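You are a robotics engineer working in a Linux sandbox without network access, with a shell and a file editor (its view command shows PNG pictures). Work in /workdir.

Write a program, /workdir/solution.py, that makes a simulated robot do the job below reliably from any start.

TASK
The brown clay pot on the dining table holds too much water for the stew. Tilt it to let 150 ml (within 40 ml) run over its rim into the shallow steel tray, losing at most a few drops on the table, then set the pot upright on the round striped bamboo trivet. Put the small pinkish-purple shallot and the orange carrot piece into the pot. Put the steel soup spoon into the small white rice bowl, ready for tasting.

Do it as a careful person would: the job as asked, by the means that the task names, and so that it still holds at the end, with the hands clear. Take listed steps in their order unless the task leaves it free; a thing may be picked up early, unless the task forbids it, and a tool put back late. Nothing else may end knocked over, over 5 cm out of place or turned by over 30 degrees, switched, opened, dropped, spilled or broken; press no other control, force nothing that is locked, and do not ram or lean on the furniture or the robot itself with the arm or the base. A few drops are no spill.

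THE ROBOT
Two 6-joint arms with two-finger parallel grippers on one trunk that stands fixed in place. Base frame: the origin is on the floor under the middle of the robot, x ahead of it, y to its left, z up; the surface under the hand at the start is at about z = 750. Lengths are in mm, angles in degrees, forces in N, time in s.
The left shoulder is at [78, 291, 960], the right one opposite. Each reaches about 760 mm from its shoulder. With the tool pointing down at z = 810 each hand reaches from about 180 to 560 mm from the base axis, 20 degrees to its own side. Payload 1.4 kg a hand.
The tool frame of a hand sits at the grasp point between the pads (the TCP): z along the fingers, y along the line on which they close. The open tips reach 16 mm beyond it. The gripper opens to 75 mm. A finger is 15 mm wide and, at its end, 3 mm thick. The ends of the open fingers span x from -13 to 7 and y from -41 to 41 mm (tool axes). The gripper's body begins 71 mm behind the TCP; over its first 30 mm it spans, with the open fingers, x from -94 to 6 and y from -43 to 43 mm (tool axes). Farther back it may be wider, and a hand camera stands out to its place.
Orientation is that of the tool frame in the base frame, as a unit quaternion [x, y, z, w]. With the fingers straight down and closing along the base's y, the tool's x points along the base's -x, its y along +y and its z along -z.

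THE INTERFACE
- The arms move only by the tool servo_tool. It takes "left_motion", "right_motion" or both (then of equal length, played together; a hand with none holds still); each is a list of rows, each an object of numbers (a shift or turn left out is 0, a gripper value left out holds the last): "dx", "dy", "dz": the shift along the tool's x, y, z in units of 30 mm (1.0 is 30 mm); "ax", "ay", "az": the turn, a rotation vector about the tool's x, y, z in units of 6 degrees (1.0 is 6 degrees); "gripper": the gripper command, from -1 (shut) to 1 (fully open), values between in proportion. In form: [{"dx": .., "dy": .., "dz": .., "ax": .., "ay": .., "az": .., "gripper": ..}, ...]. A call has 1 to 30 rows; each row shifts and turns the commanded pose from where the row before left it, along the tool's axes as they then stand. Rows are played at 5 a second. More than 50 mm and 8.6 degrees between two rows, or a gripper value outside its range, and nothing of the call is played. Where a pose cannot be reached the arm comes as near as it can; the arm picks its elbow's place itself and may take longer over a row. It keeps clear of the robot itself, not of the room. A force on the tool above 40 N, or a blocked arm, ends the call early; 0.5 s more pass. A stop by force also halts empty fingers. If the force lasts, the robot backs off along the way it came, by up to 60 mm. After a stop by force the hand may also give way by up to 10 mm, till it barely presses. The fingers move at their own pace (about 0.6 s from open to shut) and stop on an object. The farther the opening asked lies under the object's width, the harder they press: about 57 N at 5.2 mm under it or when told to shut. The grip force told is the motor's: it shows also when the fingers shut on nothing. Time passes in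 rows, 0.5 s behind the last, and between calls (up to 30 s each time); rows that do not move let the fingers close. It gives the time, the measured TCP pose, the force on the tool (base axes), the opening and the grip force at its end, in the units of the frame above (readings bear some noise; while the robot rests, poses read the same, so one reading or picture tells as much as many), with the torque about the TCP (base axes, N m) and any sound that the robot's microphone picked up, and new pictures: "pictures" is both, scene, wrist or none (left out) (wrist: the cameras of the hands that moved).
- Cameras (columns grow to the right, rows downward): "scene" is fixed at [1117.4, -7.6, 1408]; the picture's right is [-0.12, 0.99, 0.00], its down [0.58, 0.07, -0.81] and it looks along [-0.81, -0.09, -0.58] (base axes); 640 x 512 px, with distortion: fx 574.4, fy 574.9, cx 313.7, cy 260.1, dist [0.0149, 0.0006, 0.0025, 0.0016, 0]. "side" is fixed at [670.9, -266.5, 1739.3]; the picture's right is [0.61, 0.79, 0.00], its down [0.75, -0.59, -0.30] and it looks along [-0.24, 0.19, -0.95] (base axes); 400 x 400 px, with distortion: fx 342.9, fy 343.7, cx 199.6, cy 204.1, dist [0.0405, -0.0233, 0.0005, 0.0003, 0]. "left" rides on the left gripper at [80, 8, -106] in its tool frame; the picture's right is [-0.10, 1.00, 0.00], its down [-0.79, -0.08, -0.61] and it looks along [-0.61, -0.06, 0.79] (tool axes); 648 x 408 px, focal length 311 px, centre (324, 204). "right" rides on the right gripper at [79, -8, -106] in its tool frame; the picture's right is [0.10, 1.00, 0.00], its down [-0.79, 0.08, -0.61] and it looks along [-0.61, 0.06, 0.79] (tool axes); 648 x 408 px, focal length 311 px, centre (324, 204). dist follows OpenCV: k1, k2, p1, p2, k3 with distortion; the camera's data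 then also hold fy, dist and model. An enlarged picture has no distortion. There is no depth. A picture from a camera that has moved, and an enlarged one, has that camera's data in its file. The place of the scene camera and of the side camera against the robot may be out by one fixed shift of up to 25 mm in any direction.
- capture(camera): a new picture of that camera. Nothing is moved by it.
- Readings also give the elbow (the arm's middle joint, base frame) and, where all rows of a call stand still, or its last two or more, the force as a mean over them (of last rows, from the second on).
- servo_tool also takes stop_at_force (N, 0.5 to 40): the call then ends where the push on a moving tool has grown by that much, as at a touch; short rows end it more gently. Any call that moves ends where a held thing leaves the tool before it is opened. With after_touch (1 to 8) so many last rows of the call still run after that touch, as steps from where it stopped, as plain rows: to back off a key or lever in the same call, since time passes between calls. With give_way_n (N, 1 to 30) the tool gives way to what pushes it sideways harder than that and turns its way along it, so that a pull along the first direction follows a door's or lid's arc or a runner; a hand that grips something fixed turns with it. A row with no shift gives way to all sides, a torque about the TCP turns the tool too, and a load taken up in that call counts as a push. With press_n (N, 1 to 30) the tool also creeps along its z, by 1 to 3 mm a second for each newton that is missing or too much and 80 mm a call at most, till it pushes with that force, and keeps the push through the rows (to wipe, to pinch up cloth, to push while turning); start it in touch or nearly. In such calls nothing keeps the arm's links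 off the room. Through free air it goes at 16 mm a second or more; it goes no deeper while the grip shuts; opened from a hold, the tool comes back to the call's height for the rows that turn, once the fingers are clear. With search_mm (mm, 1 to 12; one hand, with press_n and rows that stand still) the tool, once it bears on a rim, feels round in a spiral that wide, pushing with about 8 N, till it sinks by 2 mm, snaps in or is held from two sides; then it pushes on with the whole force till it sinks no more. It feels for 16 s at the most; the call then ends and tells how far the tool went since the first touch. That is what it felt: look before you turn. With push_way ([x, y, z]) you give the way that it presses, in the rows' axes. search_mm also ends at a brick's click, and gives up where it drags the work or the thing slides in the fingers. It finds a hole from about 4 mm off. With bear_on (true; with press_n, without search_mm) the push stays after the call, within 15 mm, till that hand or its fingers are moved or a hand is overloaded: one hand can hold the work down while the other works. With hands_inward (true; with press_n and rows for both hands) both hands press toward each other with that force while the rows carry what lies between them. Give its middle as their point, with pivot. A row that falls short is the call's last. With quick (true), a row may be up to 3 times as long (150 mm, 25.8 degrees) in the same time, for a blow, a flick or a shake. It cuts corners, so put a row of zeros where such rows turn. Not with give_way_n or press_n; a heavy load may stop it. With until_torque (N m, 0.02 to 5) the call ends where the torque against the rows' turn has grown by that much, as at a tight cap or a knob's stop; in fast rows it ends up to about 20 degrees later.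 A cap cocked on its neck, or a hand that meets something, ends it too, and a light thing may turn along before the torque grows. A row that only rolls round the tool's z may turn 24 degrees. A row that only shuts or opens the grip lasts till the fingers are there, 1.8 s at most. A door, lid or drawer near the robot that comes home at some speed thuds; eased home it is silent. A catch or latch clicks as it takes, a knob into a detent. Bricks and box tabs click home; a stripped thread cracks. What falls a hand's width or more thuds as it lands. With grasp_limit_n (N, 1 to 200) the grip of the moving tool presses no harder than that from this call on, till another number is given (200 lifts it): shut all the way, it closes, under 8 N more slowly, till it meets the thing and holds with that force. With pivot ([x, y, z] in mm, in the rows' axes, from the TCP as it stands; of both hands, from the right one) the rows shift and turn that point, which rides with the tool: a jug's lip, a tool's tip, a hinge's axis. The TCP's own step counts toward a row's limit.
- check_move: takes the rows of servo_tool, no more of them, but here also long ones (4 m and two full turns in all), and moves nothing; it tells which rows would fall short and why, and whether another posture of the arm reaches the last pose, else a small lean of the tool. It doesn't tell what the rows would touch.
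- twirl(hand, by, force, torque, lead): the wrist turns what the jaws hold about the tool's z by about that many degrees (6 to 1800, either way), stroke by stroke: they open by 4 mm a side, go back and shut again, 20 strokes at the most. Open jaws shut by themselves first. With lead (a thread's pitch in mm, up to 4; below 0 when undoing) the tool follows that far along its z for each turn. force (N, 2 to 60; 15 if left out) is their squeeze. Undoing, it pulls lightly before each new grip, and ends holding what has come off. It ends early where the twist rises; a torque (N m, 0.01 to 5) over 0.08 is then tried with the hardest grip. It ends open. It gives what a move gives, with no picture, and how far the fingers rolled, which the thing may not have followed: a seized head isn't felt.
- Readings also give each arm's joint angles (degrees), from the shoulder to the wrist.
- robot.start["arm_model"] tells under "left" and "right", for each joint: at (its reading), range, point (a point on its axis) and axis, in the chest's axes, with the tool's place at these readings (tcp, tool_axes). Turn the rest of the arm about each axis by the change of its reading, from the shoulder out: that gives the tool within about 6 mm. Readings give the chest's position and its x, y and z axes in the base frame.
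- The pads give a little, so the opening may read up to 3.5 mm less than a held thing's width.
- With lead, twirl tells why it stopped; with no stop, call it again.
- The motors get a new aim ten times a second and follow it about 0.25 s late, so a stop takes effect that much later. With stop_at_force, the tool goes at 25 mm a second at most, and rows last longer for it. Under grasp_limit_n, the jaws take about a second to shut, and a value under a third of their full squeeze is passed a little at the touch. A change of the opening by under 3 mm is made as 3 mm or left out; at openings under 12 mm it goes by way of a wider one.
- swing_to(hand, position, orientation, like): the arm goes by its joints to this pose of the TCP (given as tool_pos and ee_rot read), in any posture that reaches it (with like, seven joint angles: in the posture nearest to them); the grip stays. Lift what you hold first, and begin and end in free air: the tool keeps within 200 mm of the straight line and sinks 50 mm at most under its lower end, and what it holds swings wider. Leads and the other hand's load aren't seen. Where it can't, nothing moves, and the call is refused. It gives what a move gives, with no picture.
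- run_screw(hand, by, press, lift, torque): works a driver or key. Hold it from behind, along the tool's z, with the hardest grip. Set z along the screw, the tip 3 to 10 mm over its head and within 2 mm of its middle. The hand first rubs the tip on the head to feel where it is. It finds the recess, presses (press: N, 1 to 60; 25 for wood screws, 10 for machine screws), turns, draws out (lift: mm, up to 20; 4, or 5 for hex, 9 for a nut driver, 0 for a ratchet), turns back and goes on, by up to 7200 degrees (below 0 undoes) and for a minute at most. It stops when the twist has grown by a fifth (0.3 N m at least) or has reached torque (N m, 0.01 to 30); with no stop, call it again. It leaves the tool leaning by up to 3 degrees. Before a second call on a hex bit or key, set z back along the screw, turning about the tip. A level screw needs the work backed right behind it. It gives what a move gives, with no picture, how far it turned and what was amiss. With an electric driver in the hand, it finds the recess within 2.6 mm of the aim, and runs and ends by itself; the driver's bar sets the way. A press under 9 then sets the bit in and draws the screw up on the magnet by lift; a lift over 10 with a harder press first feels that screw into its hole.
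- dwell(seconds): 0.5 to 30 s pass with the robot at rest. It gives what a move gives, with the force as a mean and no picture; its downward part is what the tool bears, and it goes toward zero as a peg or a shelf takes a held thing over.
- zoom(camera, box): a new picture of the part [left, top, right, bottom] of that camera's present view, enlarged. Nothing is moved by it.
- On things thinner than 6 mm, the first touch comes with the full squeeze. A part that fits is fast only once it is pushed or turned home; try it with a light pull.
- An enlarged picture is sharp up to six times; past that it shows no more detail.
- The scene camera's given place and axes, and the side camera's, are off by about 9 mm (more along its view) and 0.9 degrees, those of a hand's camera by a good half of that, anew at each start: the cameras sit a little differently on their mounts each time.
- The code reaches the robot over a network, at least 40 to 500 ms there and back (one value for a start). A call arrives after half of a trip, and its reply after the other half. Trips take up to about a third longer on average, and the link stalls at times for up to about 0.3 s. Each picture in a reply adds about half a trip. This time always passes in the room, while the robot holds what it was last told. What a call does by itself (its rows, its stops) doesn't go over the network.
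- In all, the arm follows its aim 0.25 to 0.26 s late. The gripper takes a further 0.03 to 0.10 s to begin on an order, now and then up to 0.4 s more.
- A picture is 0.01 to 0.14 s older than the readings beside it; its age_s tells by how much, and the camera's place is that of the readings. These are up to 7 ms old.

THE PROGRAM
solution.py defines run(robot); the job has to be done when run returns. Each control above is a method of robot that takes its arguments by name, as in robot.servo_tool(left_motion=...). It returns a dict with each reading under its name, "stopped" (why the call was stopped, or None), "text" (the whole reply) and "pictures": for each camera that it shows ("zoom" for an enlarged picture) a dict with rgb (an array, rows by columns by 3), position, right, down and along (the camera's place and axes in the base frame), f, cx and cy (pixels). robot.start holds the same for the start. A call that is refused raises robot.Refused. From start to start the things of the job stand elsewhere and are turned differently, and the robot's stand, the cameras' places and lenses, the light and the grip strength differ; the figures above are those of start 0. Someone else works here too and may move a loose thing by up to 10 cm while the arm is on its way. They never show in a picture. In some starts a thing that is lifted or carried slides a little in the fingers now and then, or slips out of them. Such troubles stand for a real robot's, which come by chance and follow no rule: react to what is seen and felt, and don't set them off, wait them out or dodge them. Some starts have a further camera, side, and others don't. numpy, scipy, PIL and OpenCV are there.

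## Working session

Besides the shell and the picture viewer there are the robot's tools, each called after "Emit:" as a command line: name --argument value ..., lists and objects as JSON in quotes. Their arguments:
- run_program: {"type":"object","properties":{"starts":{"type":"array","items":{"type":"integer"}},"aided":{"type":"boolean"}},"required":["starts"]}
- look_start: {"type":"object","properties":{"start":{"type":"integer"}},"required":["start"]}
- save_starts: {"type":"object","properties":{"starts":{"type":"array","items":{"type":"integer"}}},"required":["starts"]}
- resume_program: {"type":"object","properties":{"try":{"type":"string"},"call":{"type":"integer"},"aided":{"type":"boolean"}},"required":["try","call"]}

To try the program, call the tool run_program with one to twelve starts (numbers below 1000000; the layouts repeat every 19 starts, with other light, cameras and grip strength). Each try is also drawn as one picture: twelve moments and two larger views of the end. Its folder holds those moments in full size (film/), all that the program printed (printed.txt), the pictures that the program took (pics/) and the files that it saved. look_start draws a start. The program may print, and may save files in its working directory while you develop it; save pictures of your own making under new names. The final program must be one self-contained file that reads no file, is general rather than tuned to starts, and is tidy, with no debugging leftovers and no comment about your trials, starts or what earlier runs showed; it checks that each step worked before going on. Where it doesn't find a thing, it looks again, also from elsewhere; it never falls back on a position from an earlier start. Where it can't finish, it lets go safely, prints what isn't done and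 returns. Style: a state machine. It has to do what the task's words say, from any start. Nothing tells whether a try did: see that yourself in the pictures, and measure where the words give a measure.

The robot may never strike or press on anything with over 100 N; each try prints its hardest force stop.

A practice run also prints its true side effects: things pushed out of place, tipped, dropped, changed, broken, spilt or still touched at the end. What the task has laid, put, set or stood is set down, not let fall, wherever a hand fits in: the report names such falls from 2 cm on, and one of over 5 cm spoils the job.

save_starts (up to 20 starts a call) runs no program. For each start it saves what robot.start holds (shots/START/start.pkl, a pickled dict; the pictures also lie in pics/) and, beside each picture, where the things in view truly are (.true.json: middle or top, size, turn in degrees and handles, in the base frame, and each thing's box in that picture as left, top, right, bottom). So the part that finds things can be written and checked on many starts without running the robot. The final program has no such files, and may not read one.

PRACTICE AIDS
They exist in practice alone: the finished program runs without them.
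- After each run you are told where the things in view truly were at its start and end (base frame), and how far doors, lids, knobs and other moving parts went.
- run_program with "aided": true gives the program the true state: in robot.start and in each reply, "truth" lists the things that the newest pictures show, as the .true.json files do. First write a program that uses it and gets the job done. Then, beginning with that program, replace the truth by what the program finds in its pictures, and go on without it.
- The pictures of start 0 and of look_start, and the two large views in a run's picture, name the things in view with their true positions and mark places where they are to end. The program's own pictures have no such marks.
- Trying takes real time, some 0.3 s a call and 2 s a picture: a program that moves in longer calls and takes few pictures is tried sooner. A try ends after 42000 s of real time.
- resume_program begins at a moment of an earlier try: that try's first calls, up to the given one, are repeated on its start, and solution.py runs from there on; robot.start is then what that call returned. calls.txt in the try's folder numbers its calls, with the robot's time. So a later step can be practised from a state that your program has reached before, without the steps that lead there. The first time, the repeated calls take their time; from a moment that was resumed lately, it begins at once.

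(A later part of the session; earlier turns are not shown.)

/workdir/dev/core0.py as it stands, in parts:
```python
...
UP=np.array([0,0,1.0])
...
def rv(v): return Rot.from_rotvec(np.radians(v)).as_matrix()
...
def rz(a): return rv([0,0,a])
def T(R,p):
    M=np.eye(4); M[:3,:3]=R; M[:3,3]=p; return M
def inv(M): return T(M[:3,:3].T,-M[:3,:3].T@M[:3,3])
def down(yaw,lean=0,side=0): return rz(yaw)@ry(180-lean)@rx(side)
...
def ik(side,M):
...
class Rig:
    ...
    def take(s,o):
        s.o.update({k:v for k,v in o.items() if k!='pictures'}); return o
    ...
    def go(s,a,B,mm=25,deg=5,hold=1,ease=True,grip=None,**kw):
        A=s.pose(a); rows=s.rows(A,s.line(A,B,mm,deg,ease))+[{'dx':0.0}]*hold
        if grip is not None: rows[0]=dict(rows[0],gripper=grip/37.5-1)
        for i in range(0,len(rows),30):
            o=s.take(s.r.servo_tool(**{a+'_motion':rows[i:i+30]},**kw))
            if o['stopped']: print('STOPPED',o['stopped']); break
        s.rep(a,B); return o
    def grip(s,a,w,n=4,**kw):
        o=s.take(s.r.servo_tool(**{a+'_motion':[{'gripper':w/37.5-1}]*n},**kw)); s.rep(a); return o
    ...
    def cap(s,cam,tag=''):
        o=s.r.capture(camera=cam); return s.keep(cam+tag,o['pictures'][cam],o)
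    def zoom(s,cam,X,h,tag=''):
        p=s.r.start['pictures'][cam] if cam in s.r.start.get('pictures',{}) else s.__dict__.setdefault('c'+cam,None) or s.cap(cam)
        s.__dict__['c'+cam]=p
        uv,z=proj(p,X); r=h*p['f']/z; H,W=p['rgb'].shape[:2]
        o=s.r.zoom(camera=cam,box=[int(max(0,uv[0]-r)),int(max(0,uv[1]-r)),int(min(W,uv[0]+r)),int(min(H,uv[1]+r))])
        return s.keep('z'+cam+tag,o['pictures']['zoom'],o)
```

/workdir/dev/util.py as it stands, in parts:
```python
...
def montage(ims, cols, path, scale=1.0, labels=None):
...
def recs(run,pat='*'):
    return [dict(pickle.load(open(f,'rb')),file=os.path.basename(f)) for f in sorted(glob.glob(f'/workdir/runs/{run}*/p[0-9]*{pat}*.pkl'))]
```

View /workdir/view/a.png

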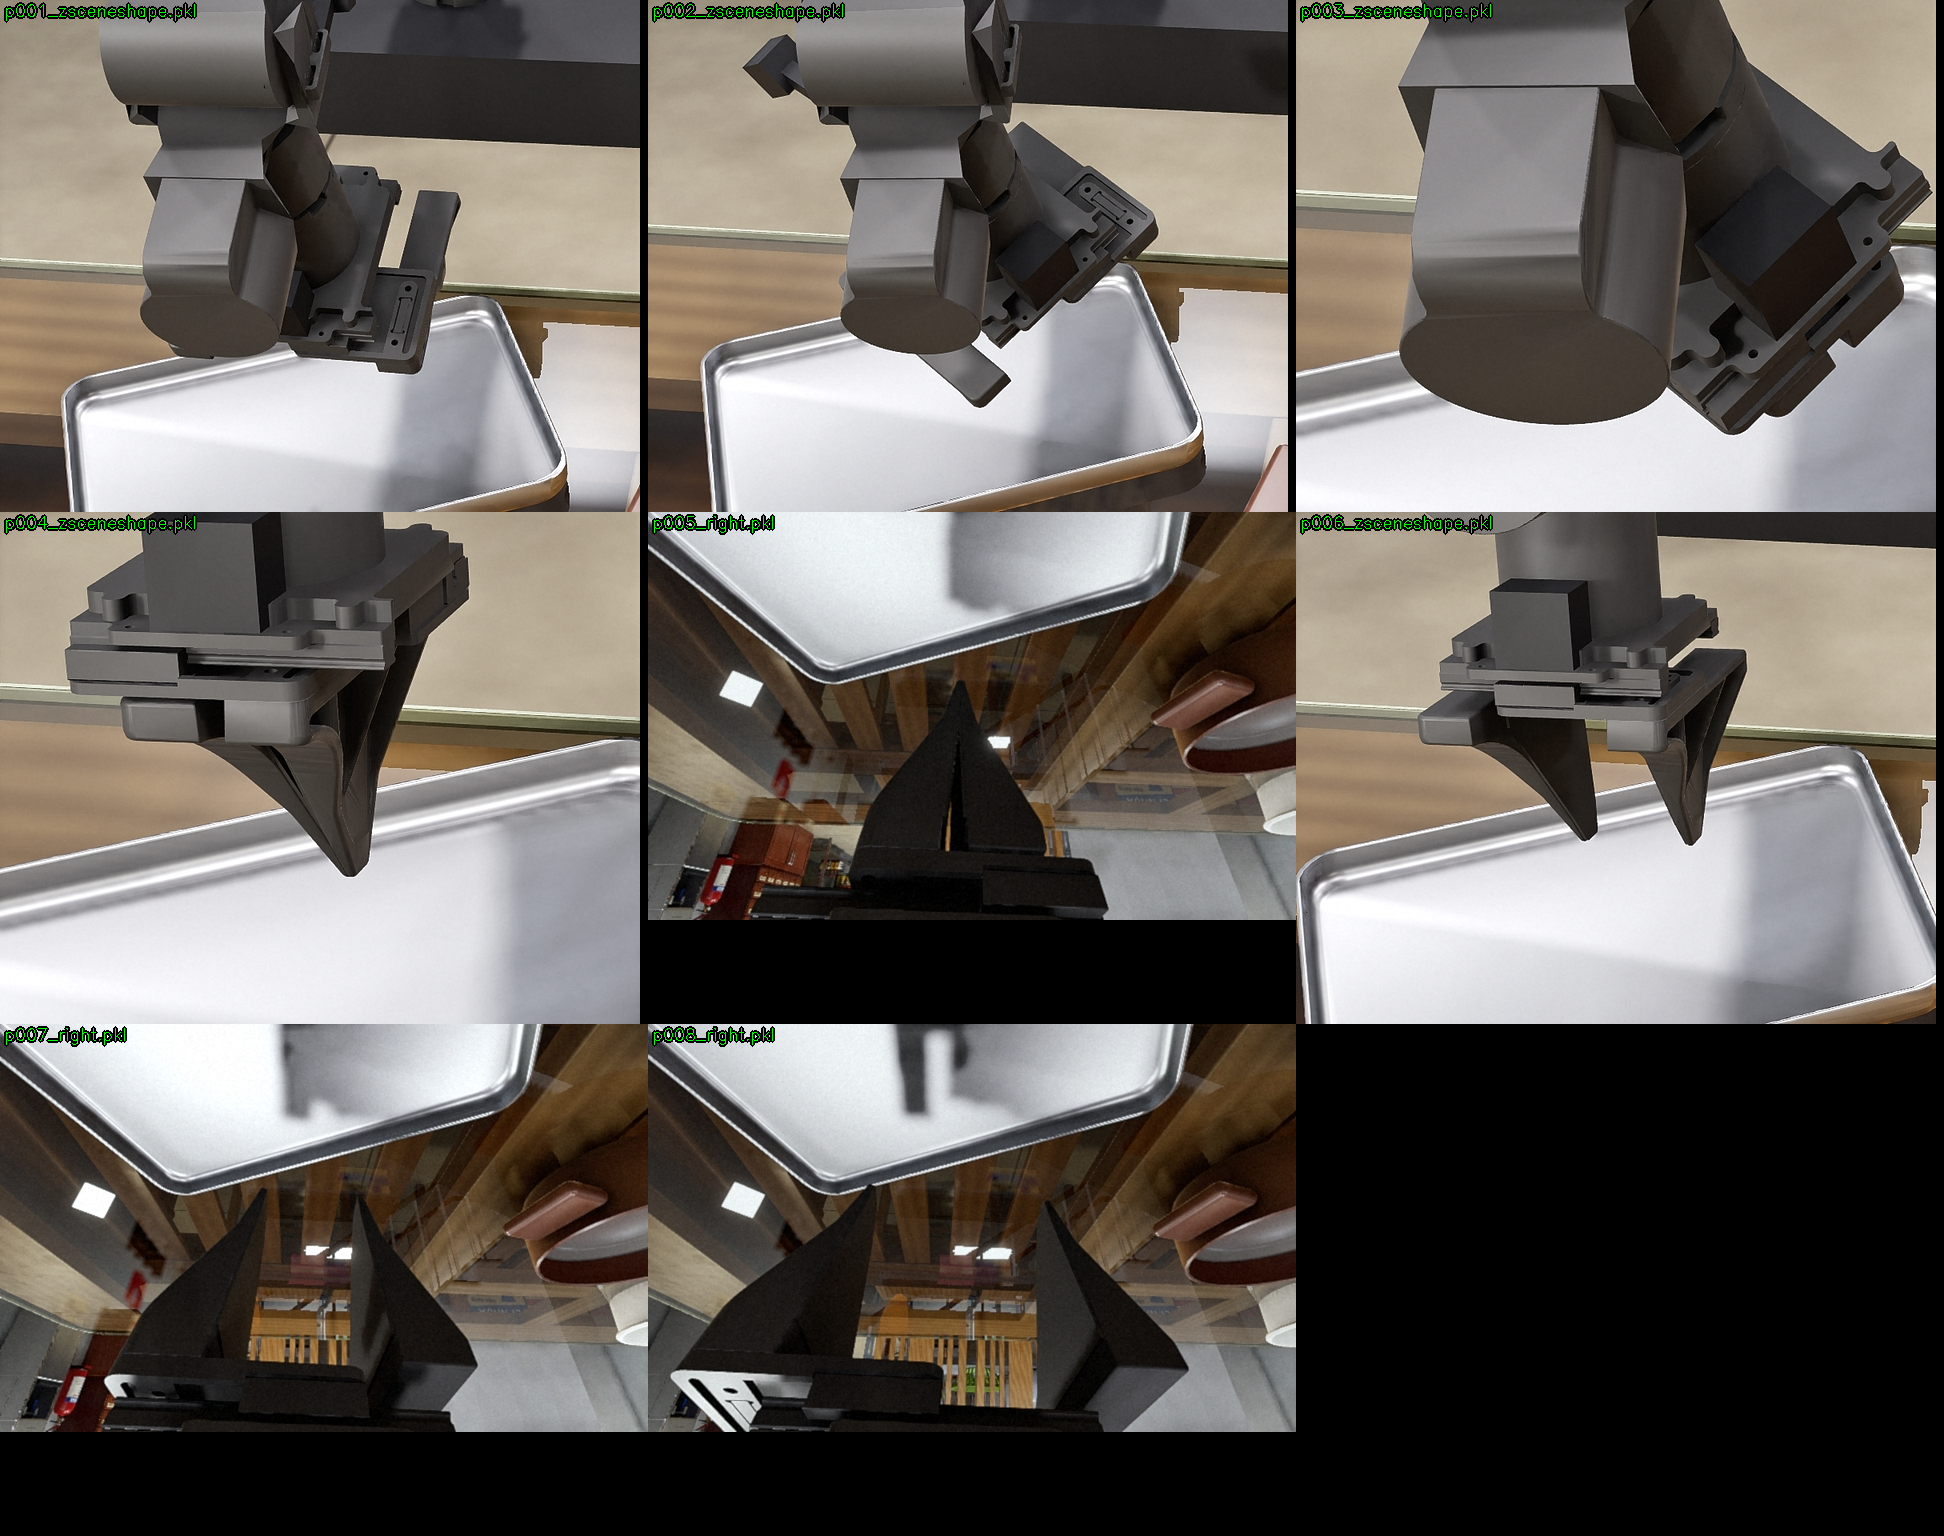

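View /workdir/view/b.png

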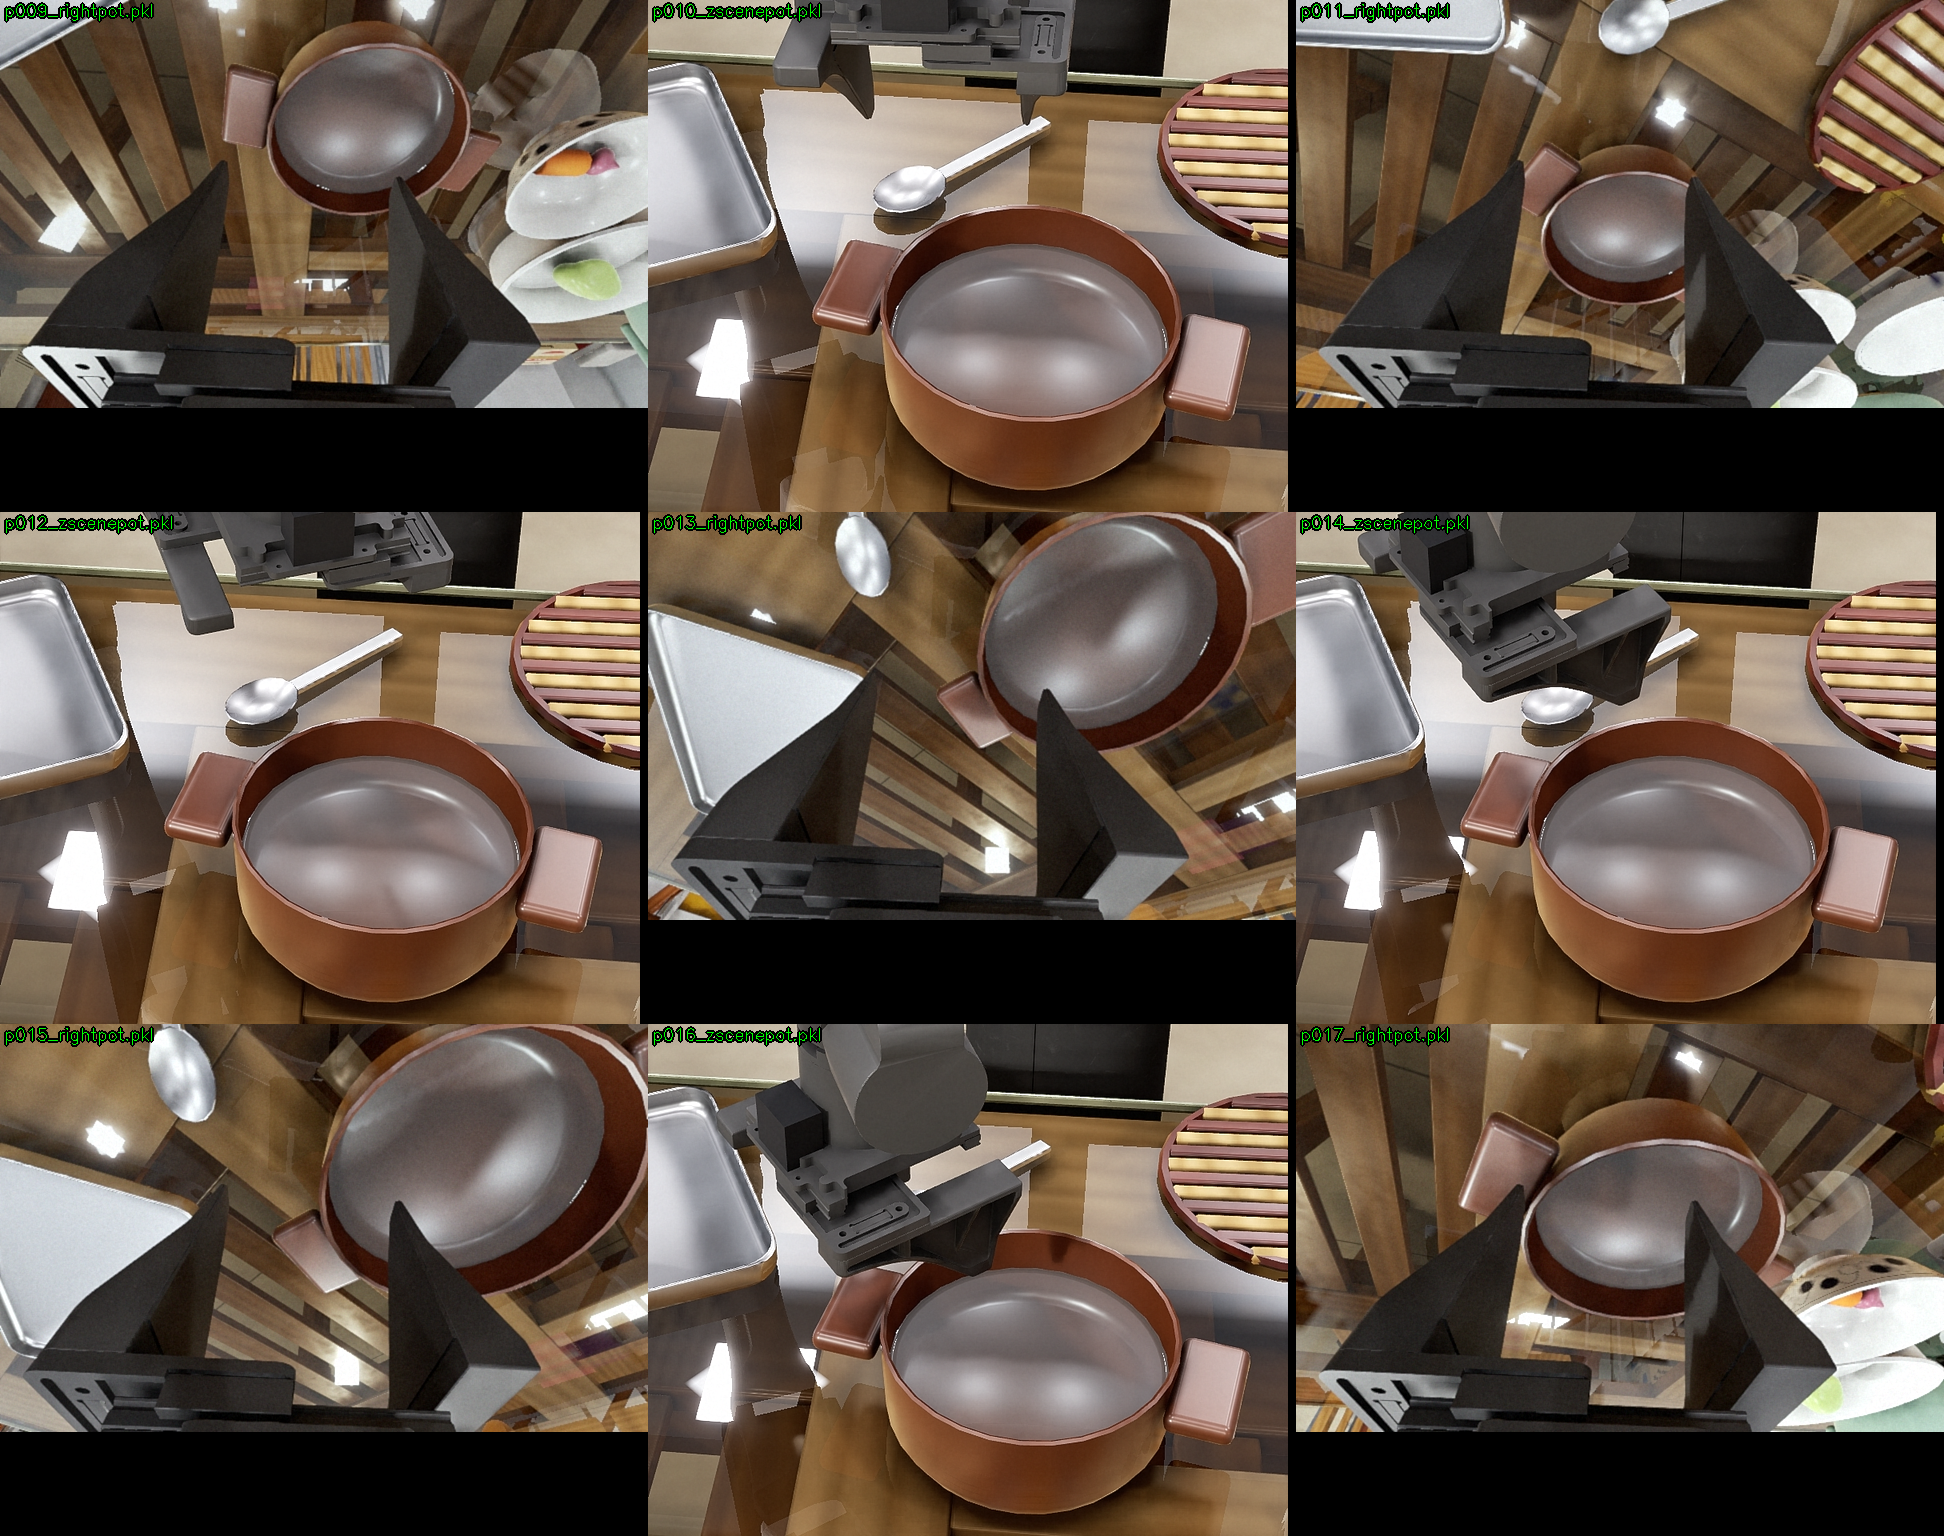

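```bash
cd /workdir/dev; cat > exp2.py <<'E'
def tr(o,n):
    for t in o.get('truth',[]):
        if t['name']==n: return t
def run(robot):
    g=Rig(robot); a='right'
    pot=tr(robot.start,'clay pot'); tray=tr(robot.start,'steel tray')
    c=np.array(pot['centre'][:2]+[810.]); 
    g.zoom('scene',c-[0,0,20],85,'level')
    g.go('left',T(down(20),[280,400,1000]))
    phi=200; e=rz(phi)[:,0]
    G=T(down(phi+90),c+e*69.5-[0,0,12])
    up=lambda M,h: T(M[:3,:3],M[:3,3]+[0,0,h])
    print(ik(a,G),ik(a,up(G,60)))
    g.go(a,T(down(-40),[380,-100,900]),grip=50)
    g.go(a,up(G,50)); g.go(a,up(G,50)); g.cap(a,'pre')
    g.go(a,G,mm=10); g.go(a,G); g.cap(a,'at'); g.zoom('scene',c,130,'at')
    g.grip(a,0); g.cap(a,'shut'); g.zoom('scene',c,130,'shut'); print(tr(g.o,'clay pot'))
    for h in (15,30,55):
        o=g.go(a,up(G,h),mm=5,pictures='scene'); print(tr(o,'clay pot')); g.cap(a,'lift'); g.zoom('scene',c+[0,0,h],130,'lift')
    o=g.take(robot.dwell(seconds=5)); g.cap(a,'lift')
    # pot frame: origin rim centre, x toward grip
    P0=T(rz(phi),c); H=inv(P0)@G
    lip=np.array(tray['centre'][:2]+[850.])
    def pose(t):
        R0=rz(170); l=R0@[0,1,0]
        R=rv(np.cross(UP,l)*t)@R0
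        return T(R,lip-R@[0,71.5,0])@H
    print([ik(a,pose(t)) for t in (0,20,40)])
    o=g.go(a,pose(0),mm=12,deg=3,pictures='scene'); print(tr(o,'clay pot')); g.cap(a,'t0'); g.zoom('scene',lip,170,'t0')
    for t in (10,17,21,24,27,30,33,36,15,0):
        B=pose(t); o=g.go(a,B,mm=5,deg=1,hold=5,pictures='scene'); print(t,tr(o,'clay pot'), [l for l in o['text'].split('\n') if not l.startswith(('left','right','chest','time'))]); g.cap(a,f't{t}'); g.zoom('scene',lip,170,f't{t}')
E
cat core0.py exp2.py > ../solution.py
```

```text
(no output)
```

Emit:
run_program --starts '[0]' --aided true

```text
start 0: the program ran to its end; ended at 110 s after 59 calls; force stops 0; side effects: spilled 13 ml or g; clay pot is still touched; something was spilt; picture: runs/004_start0/film.png
truly, at the start (base frame, mm): clay pot middle [539.0, -16.0, 780.0], turned 78.0 degrees; steel tray middle [429.0, -312.0, 759.0], turned -64.0 degrees; bamboo trivet middle [340.0, 140.0, 754.0], turned 1.0 degrees; shallot middle [566.0, 220.0, 778.0], turned 79.0 degrees; carrot piece middle [570.0, 179.0, 775.0], turned 90.0 degrees; soup spoon middle [368.0, -60.0, 754.0], turned -45.0 degrees; rice bowl middle [570.0, 190.0, 782.0], turned 90.0 degrees; yellow mango middle [370.0, 400.0, 778.0], turned 160.0 degrees
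truly, at the end (base frame, mm): clay pot middle [437.0, -253.0, 822.0], turned 31.0 degrees; steel tray middle [429.0, -313.0, 759.0], turned -65.0 degrees; bamboo trivet middle [340.0, 140.0, 754.0], turned 1.0 degrees; shallot middle [566.0, 220.0, 778.0], turned 79.0 degrees; carrot piece middle [570.0, 179.0, 775.0], turned 90.0 degrees; soup spoon middle [368.0, -60.0, 754.0], turned -45.0 degrees; rice bowl middle [570.0, 190.0, 782.0], turned 90.0 degrees; yellow mango middle [370.0, 400.0, 778.0], turned 160.0 degrees; dinner plate middle [530.0, 470.0, 760.0], turned 90.0 degrees; yellow mango middle [360.0, 680.0, 778.0], turned 100.0 degrees; knotted fruit bag middle [493.0, 670.0, 790.0], turned 89.0 degrees
-1.24 -0.82] [-0.44  0.39 -0.33] q [ -5.6  14.1 122.9  41.5  69.5  95. ] F [2.8, 0.6, -11.2] M [0.11, 0.62, -0.06] w 8.0 g 56.7
21 {'name': 'clay pot', 'centre': [438.0, -248.0, 834.0], 'size': [214.0, 143.0, 60.0], 'yaw': 28.0, 'tilt': 26, 'foot_top_z': [762.0, 906.0]} []
t69.9 right [ 376.3 -230.   869.8] err [3.55 0.8  1.68] [-0.24 -0.79  0.13] q [ -6.9  14.1 122.9  40.8  66.1  93.2] F [2.8, 0.3, -10.0] M [0.07, 0.6, -0.08] w 8.0 g 57.0
24 {'name': 'clay pot', 'centre': [443.0, -245.0, 842.0], 'size': [214.0, 143.0, 60.0], 'yaw': 28.0, 'tilt': 29, 'foot_top_z': [763.0, 921.0]} []
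t74.4 right [ 376.6 -231.6  875.3] err [4.04 0.23 3.53] [-0.17 -1.07 -0.1 ] q [ -8.6  14.1 123.1  41.   63.   91.7] F [3.4, 1.5, -7.3] M [0.03, 0.59, -0.05] w 8.0 g 57.4
27 {'name': 'clay pot', 'centre': [444.0, -245.0, 848.0], 'size': [214.0, 143.0, 60.0], 'yaw': 27.0, 'tilt': 32, 'foot_top_z': [764.0, 933.0]} []
t78.8 right [ 374.4 -233.8  878.1] err [ 2.05 -0.76  2.74] [-0.22 -0.8   0.21] q [-10.2  14.6 123.1  41.6  60.1  89.5] F [-0.4, 1.4, -6.9] M [0.03, 0.55, -0.06] w 8.0 g 57.1
30 {'name': 'clay pot', 'centre': [443.0, -246.0, 852.0], 'size': [214.0, 143.0, 60.0], 'yaw': 26.0, 'tilt': 34, 'foot_top_z': [763.0, 941.0]} []
t83.2 right [ 371.3 -233.9  877.2] err [-0.8   0.54 -1.68] [-0.01  0.29  0.45] q [-11.6  16.2 123.1  42.2  57.1  87.6] F [-2.8, 2.7, -6.6] M [0.01, 0.53, -0.09] w 8.0 g 56.9
33 {'name': 'clay pot', 'centre': [440.0, -244.0, 850.0], 'size': [214.0, 143.0, 60.0], 'yaw': 26.0, 'tilt': 38, 'foot_top_z': [758.0, 943.0]} []
t87.6 right [ 373.1 -235.   882.5] err [1.27 1.02 0.18] [-0.1   0.04 -0.06] q [-12.9  16.6 123.1  42.4  54.1  86.6] F [-1.7, 2.4, -6.8] M [-0.01, 0.52, -0.07] w 8.0 g 57.4
36 {'name': 'clay pot', 'centre': [443.0, -245.0, 856.0], 'size': [214.0, 143.0, 60.0], 'yaw': 24.0, 'tilt': 41, 'foot_top_z': [759.0, 954.0]} []
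t98.3 right [ 370.9 -226.6  859.4] err [-2.19  2.26  2.49] [ 2.75 -0.43  0.24] q [ -3.5  13.7 123.4  41.   72.3  96.6] F [0.7, -0.5, -9.5] M [0.19, 0.39, -0.01] w 8.0 g 57.0
15 {'name': 'clay pot', 'centre': [437.0, -246.0, 831.0], 'size': [214.0, 143.0, 60.0], 'yaw': 29.0, 'tilt': 23, 'foot_top_z': [764.0, 899.0]} []
t108.3 right [ 373.  -227.1  846.8] err [0.03 2.42 8.8 ] [ 1.43 -1.34  0.92] q [  4.8  14.3 120.5  43.8  88.7 103.9] F [-1.2, -1.2, -7.0] M [0.19, 0.48, 0.02] w 8.0 g 57.1
0 {'name': 'clay pot', 'centre': [437.0, -253.0, 822.0], 'size': [214.0, 143.0, 60.0], 'yaw': 31.0, 'tilt': 9, 'foot_top_z': [777.0, 867.0]} []
```

```bash
cd /workdir; cut -c1-200 runs/004_start0/printed.txt | head -36; cd dev; python3 -c "
from util import *
r=recs('004'); print([x['file'] for x in r])
h=[x for x in r if x['tag'].startswith('right')]; z=[x for x in r if x['tag'].startswith('z')]
s=[h[i] for i in (0,2,3,5,7,9,11,13,15,17)if i<len(h)][:9]
montage([x['rgb'] for x in s],3,'../view/a.png',labels=[x['file'] for x in s])
s=[z[i] for i in (2,3,5,6,8,10,12,14,16) if i<len(z)]
montage([x['rgb'] for x in s],3,'../view/b.png',labels=[x['file'] for x in s])
"
```

```text
t4.6 left [278.3 398.5 999.4] err [-1.7 -1.5 -0.6] [0.23 0.04 0.04] q [-23.5   2.5  97.5  79.9  90.2  -3.5] F [-2.8, -2.0, -1.6] M [0.04, 0.02, 0.03] w 74.9 g 0.0
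(array([27.05, 55.99, 63.72, 60.28, 90.  , 97.05]), np.float64(48.271732626632684)) (array([27.05, 52.72, 55.96, 71.33, 90.  , 97.05]), np.float64(34.58657110615212))
t8.3 right [376.9 -99.8 901.6] err [-3.1  0.2  1.6] [-0.18  0.19  0.59] q [26.1 28.2 87.3 64.8 90.  65.6] F [-5.2, -2.8, -0.9] M [-0.01, 0.03, 0.02] w 50.2 g 0.0
t11.4 right [478.8 -43.2 850.6] err [ 5.11 -3.43  2.6 ] [ 0.42 -1.   -0.37] q [26.4 52.4 58.3 68.3 90.  96.8] F [-6.9, -3.7, -0.3] M [0.02, -0.06, 0.02] w 50.2 g 0.0
t12.8 right [474.3 -38.8 848.7] err [0.61 0.97 0.7 ] [ 0.07  0.09 -0.21] q [27.1 53.4 56.8 69.9 89.9 97.3] F [-2.6, -2.5, 0.9] M [-0.05, -0.01, 0.02] w 50.2 g 0.1
t16.1 right [474.8 -37.9 801.6] err [1.11 1.87 3.6 ] [ 0.16  0.03 -0.21] q [27.2 56.2 62.5 61.3 89.9 97.4] F [-0.2, -0.8, 2.6] M [-0.02, 0.01, 0.07] w 50.2 g 0.0
t17.4 right [472.5 -39.4 794.8] err [-1.19  0.37 -3.2 ] [-0.25  0.04 -0.05] q [27.2 56.2 64.1 60.  90.1 97.2] F [1.4, -0.5, 1.3] M [0.0, 0.06, 0.01] w 50.2 g 0.1
t20.9 right [481.3 -30.2 796.4] q [27.6 56.4 63.5 57.6 90.  96.8] F [2.7, 3.6, 1.0] M [-0.24, -0.05, 0.0] w 8.4 g 56.5
{'name': 'clay pot', 'centre': [553.0, -25.0, 780.0], 'size': [214.0, 143.0, 60.0], 'yaw': 62.0, 'tilt': 0, 'foot_top_z': [750.0, 810.0]}
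t24.7 right [477.3 -35.6 798.9] err [  3.61   4.17 -14.1 ] [ 0.49 -0.9   0.36] q [27.3 56.2 63.1 59.6 90.  97. ] F [-1.4, 2.2, -4.3] M [0.19, -0.36, 0.15] w 8.4 g 57.5
{'name': 'clay pot', 'centre': [549.0, -29.0, 781.0], 'size': [214.0, 143.0, 60.0], 'yaw': 62.0, 'tilt': 1, 'foot_top_z': [749.0, 813.0]}
t29.1 right [459.2 -51.2 815.6] err [-14.49 -11.43 -12.4 ] [-2.83  4.36 -0.28] q [26.8 55.8 60.1 69.4 90.5 97.2] F [-4.4, -2.0, -7.5] M [0.12, 0.14, 0.07] w 8.0 g 56.9
{'name': 'clay pot', 'centre': [529.0, -47.0, 789.0], 'size': [214.0, 143.0, 60.0], 'yaw': 61.0, 'tilt': 8, 'foot_top_z': [741.0, 837.0]}
t34.3 right [455.5 -54.4 831.2] err [-18.19 -14.63 -21.8 ] [-3.91  5.82 -0.82] q [26.7 55.6 56.9 74.5 90.8 97.6] F [1.2, 0.5, -10.9] M [-0.03, 0.58, 0.02] w 8.0 g 57.4
{'name': 'clay pot', 'centre': [522.0, -54.0, 797.0], 'size': [214.0, 143.0, 60.0], 'yaw': 60.0, 'tilt': 14, 'foot_top_z': [736.0, 857.0]}
[(array([  5.08,  16.19, 119.99,  43.82,  90.  , 105.08]), np.float64(206.2536315027201)), (array([ -5.11,  13.92, 122.97,  41.33,  70.08,  95.2 ]), np.float64(217.0752175151364)), (array([-14.99,  17
t48.4 right [ 367.  -220.9  833.4] err [-5.97  8.62 -4.6 ] [2.37 1.09 0.34] q [  5.4  16.8 121.   43.2  87.5 105.1] F [4.5, 1.9, -10.0] M [0.15, 0.39, -0.01] w 8.0 g 57.2
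{'name': 'clay pot', 'centre': [430.0, -245.0, 806.0], 'size': [214.0, 143.0, 60.0], 'yaw': 31.0, 'tilt': 10, 'foot_top_z': [758.0, 855.0]}
t54.2 right [ 367.  -232.2  845. ] err [-6.14 -3.66 -5.6 ] [-1.05  1.6  -1.61] q [  0.   14.5 122.6  42.5  81.3 101.7] F [4.6, 0.8, -10.7] M [0.17, 0.59, -0.05] w 8.0 g 57.2
10 {'name': 'clay pot', 'centre': [429.0, -255.0, 815.0], 'size': [214.0, 143.0, 60.0], 'yaw': 28.0, 'tilt': 16, 'foot_top_z': [767.0, 864.0]} []
t60.1 right [ 370.2 -231.2  855.4] err [-2.84 -2.06 -4.03] [-0.98  1.09 -0.52] q [ -3.5  14.1 122.9  41.8  74.2  97.3] F [0.7, 0.6, -12.0] M [0.15, 0.62, -0.03] w 8.0 g 56.8
17 {'name': 'clay pot', 'centre': [434.0, -250.0, 826.0], 'size': [214.0, 143.0, 60.0], 'yaw': 28.0, 'tilt': 21, 'foot_top_z': [763.0, 889.0]} []
t65.4 right [ 373.1 -231.2  863.6] err [ 0.21 -1.24 -0.82] [-0.44  0.39 -0.33] q [ -5.6  14.1 122.9  41.5  69.5  95. ] F [2.8, 0.6, -11.2] M [0.11, 0.62, -0.06] w 8.0 g 56.7
21 {'name': 'clay pot', 'centre': [438.0, -248.0, 834.0], 'size': [214.0, 143.0, 60.0], 'yaw': 28.0, 'tilt': 26, 'foot_top_z': [762.0, 906.0]} []
t69.9 right [ 376.3 -230.   869.8] err [3.55 0.8  1.68] [-0.24 -0.79  0.13] q [ -6.9  14.1 122.9  40.8  66.1  93.2] F [2.8, 0.3, -10.0] M [0.07, 0.6, -0.08] w 8.0 g 57.0
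24 {'name': 'clay pot', 'centre': [443.0, -245.0, 842.0], 'size': [214.0, 143.0, 60.0], 'yaw': 28.0, 'tilt': 29, 'foot_top_z': [763.0, 921.0]} []
t74.4 right [ 376.6 -231.6  875.3] err [4.04 0.23 3.53] [-0.17 -1.07 -0.1 ] q [ -8.6  14.1 123.1  41.   63.   91.7] F [3.4, 1.5, -7.3] M [0.03, 0.59, -0.05] w 8.0 g 57.4
27 {'name': 'clay pot', 'centre': [444.0, -245.0, 848.0], 'size': [214.0, 143.0, 60.0], 'yaw': 27.0, 'tilt': 32, 'foot_top_z': [764.0, 933.0]} []
t78.8 right [ 374.4 -233.8  878.1] err [ 2.05 -0.76  2.74] [-0.22 -0.8   0.21] q [-10.2  14.6 123.1  41.6  60.1  89.5] F [-0.4, 1.4, -6.9] M [0.03, 0.55, -0.06] w 8.0 g 57.1
30 {'name': 'clay pot', 'centre': [443.0, -246.0, 852.0], 'size': [214.0, 143.0, 60.0], 'yaw': 26.0, 'tilt': 34, 'foot_top_z': [763.0, 941.0]} []
t83.2 right [ 371.3 -233.9  877.2] err [-0.8   0.54 -1.68] [-0.01  0.29  0.45] q [-11.6  16.2 123.1  42.2  57.1  87.6] F [-2.8, 2.7, -6.6] M [0.01, 0.53, -0.09] w 8.0 g 56.9
33 {'name': 'clay pot', 'centre': [440.0, -244.0, 850.0], 'size': [214.0, 143.0, 60.0], 'yaw': 26.0, 'tilt': 38, 'foot_top_z': [758.0, 943.0]} []
t87.6 right [ 373.1 -235.   882.5] err [1.27 1.02 0.18] [-0.1   0.04 -0.06] q [-12.9  16.6 123.1  42.4  54.1  86.6] F [-1.7, 2.4, -6.8] M [-0.01, 0.52, -0.07] w 8.0 g 57.4
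36 {'name': 'clay pot', 'centre': [443.0, -245.0, 856.0], 'size': [214.0, 143.0, 60.0], 'yaw': 24.0, 'tilt': 41, 'foot_top_z': [759.0, 954.0]} []
t98.3 right [ 370.9 -226.6  859.4] err [-2.19  2.26  2.49] [ 2.75 -0.43  0.24] q [ -3.5  13.7 123.4  41.   72.3  96.6] F [0.7, -0.5, -9.5] M [0.19, 0.39, -0.01] w 8.0 g 57.0
15 {'name': 'clay pot', 'centre': [437.0, -246.0, 831.0], 'size': [214.0, 143.0, 60.0], 'yaw': 29.0, 'tilt': 23, 'foot_top_z': [764.0, 899.0]} []
['p001_zscenelevel.pkl', 'p002_rightpre.pkl', 'p003_rightat.pkl', 'p004_zsceneat.pkl', 'p005_rightshut.pkl', 'p006_zsceneshut.pkl', 'p007_rightlift.pkl', 'p008_zscenelift.pkl', 'p009_rightlift.pkl', 'p010_zscenelift.pkl', 'p011_rightlift.pkl', 'p012_zscenelift.pkl', 'p013_rightlift.pkl', 'p014_rightt0.pkl', 'p015_zscenet0.pkl', 'p016_rightt10.pkl', 'p017_zscenet10.pkl', 'p018_rightt17.pkl', 'p019_zscenet17.pkl', 'p020_rightt21.pkl', 'p021_zscenet21.pkl', 'p022_rightt24.pkl', 'p023_zscenet24.pkl', 'p024_rightt27.pkl', 'p025_zscenet27.pkl', 'p026_rightt30.pkl', 'p027_zscenet30.pkl', 'p028_rightt33.pkl', 'p029_zscenet33.pkl', 'p030_rightt36.pkl', 'p031_zscenet36.pkl', 'p032_rightt15.pkl', 'p033_zscenet15.pkl', 'p034_rightt0.pkl', 'p035_zscenet0.pkl']
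```

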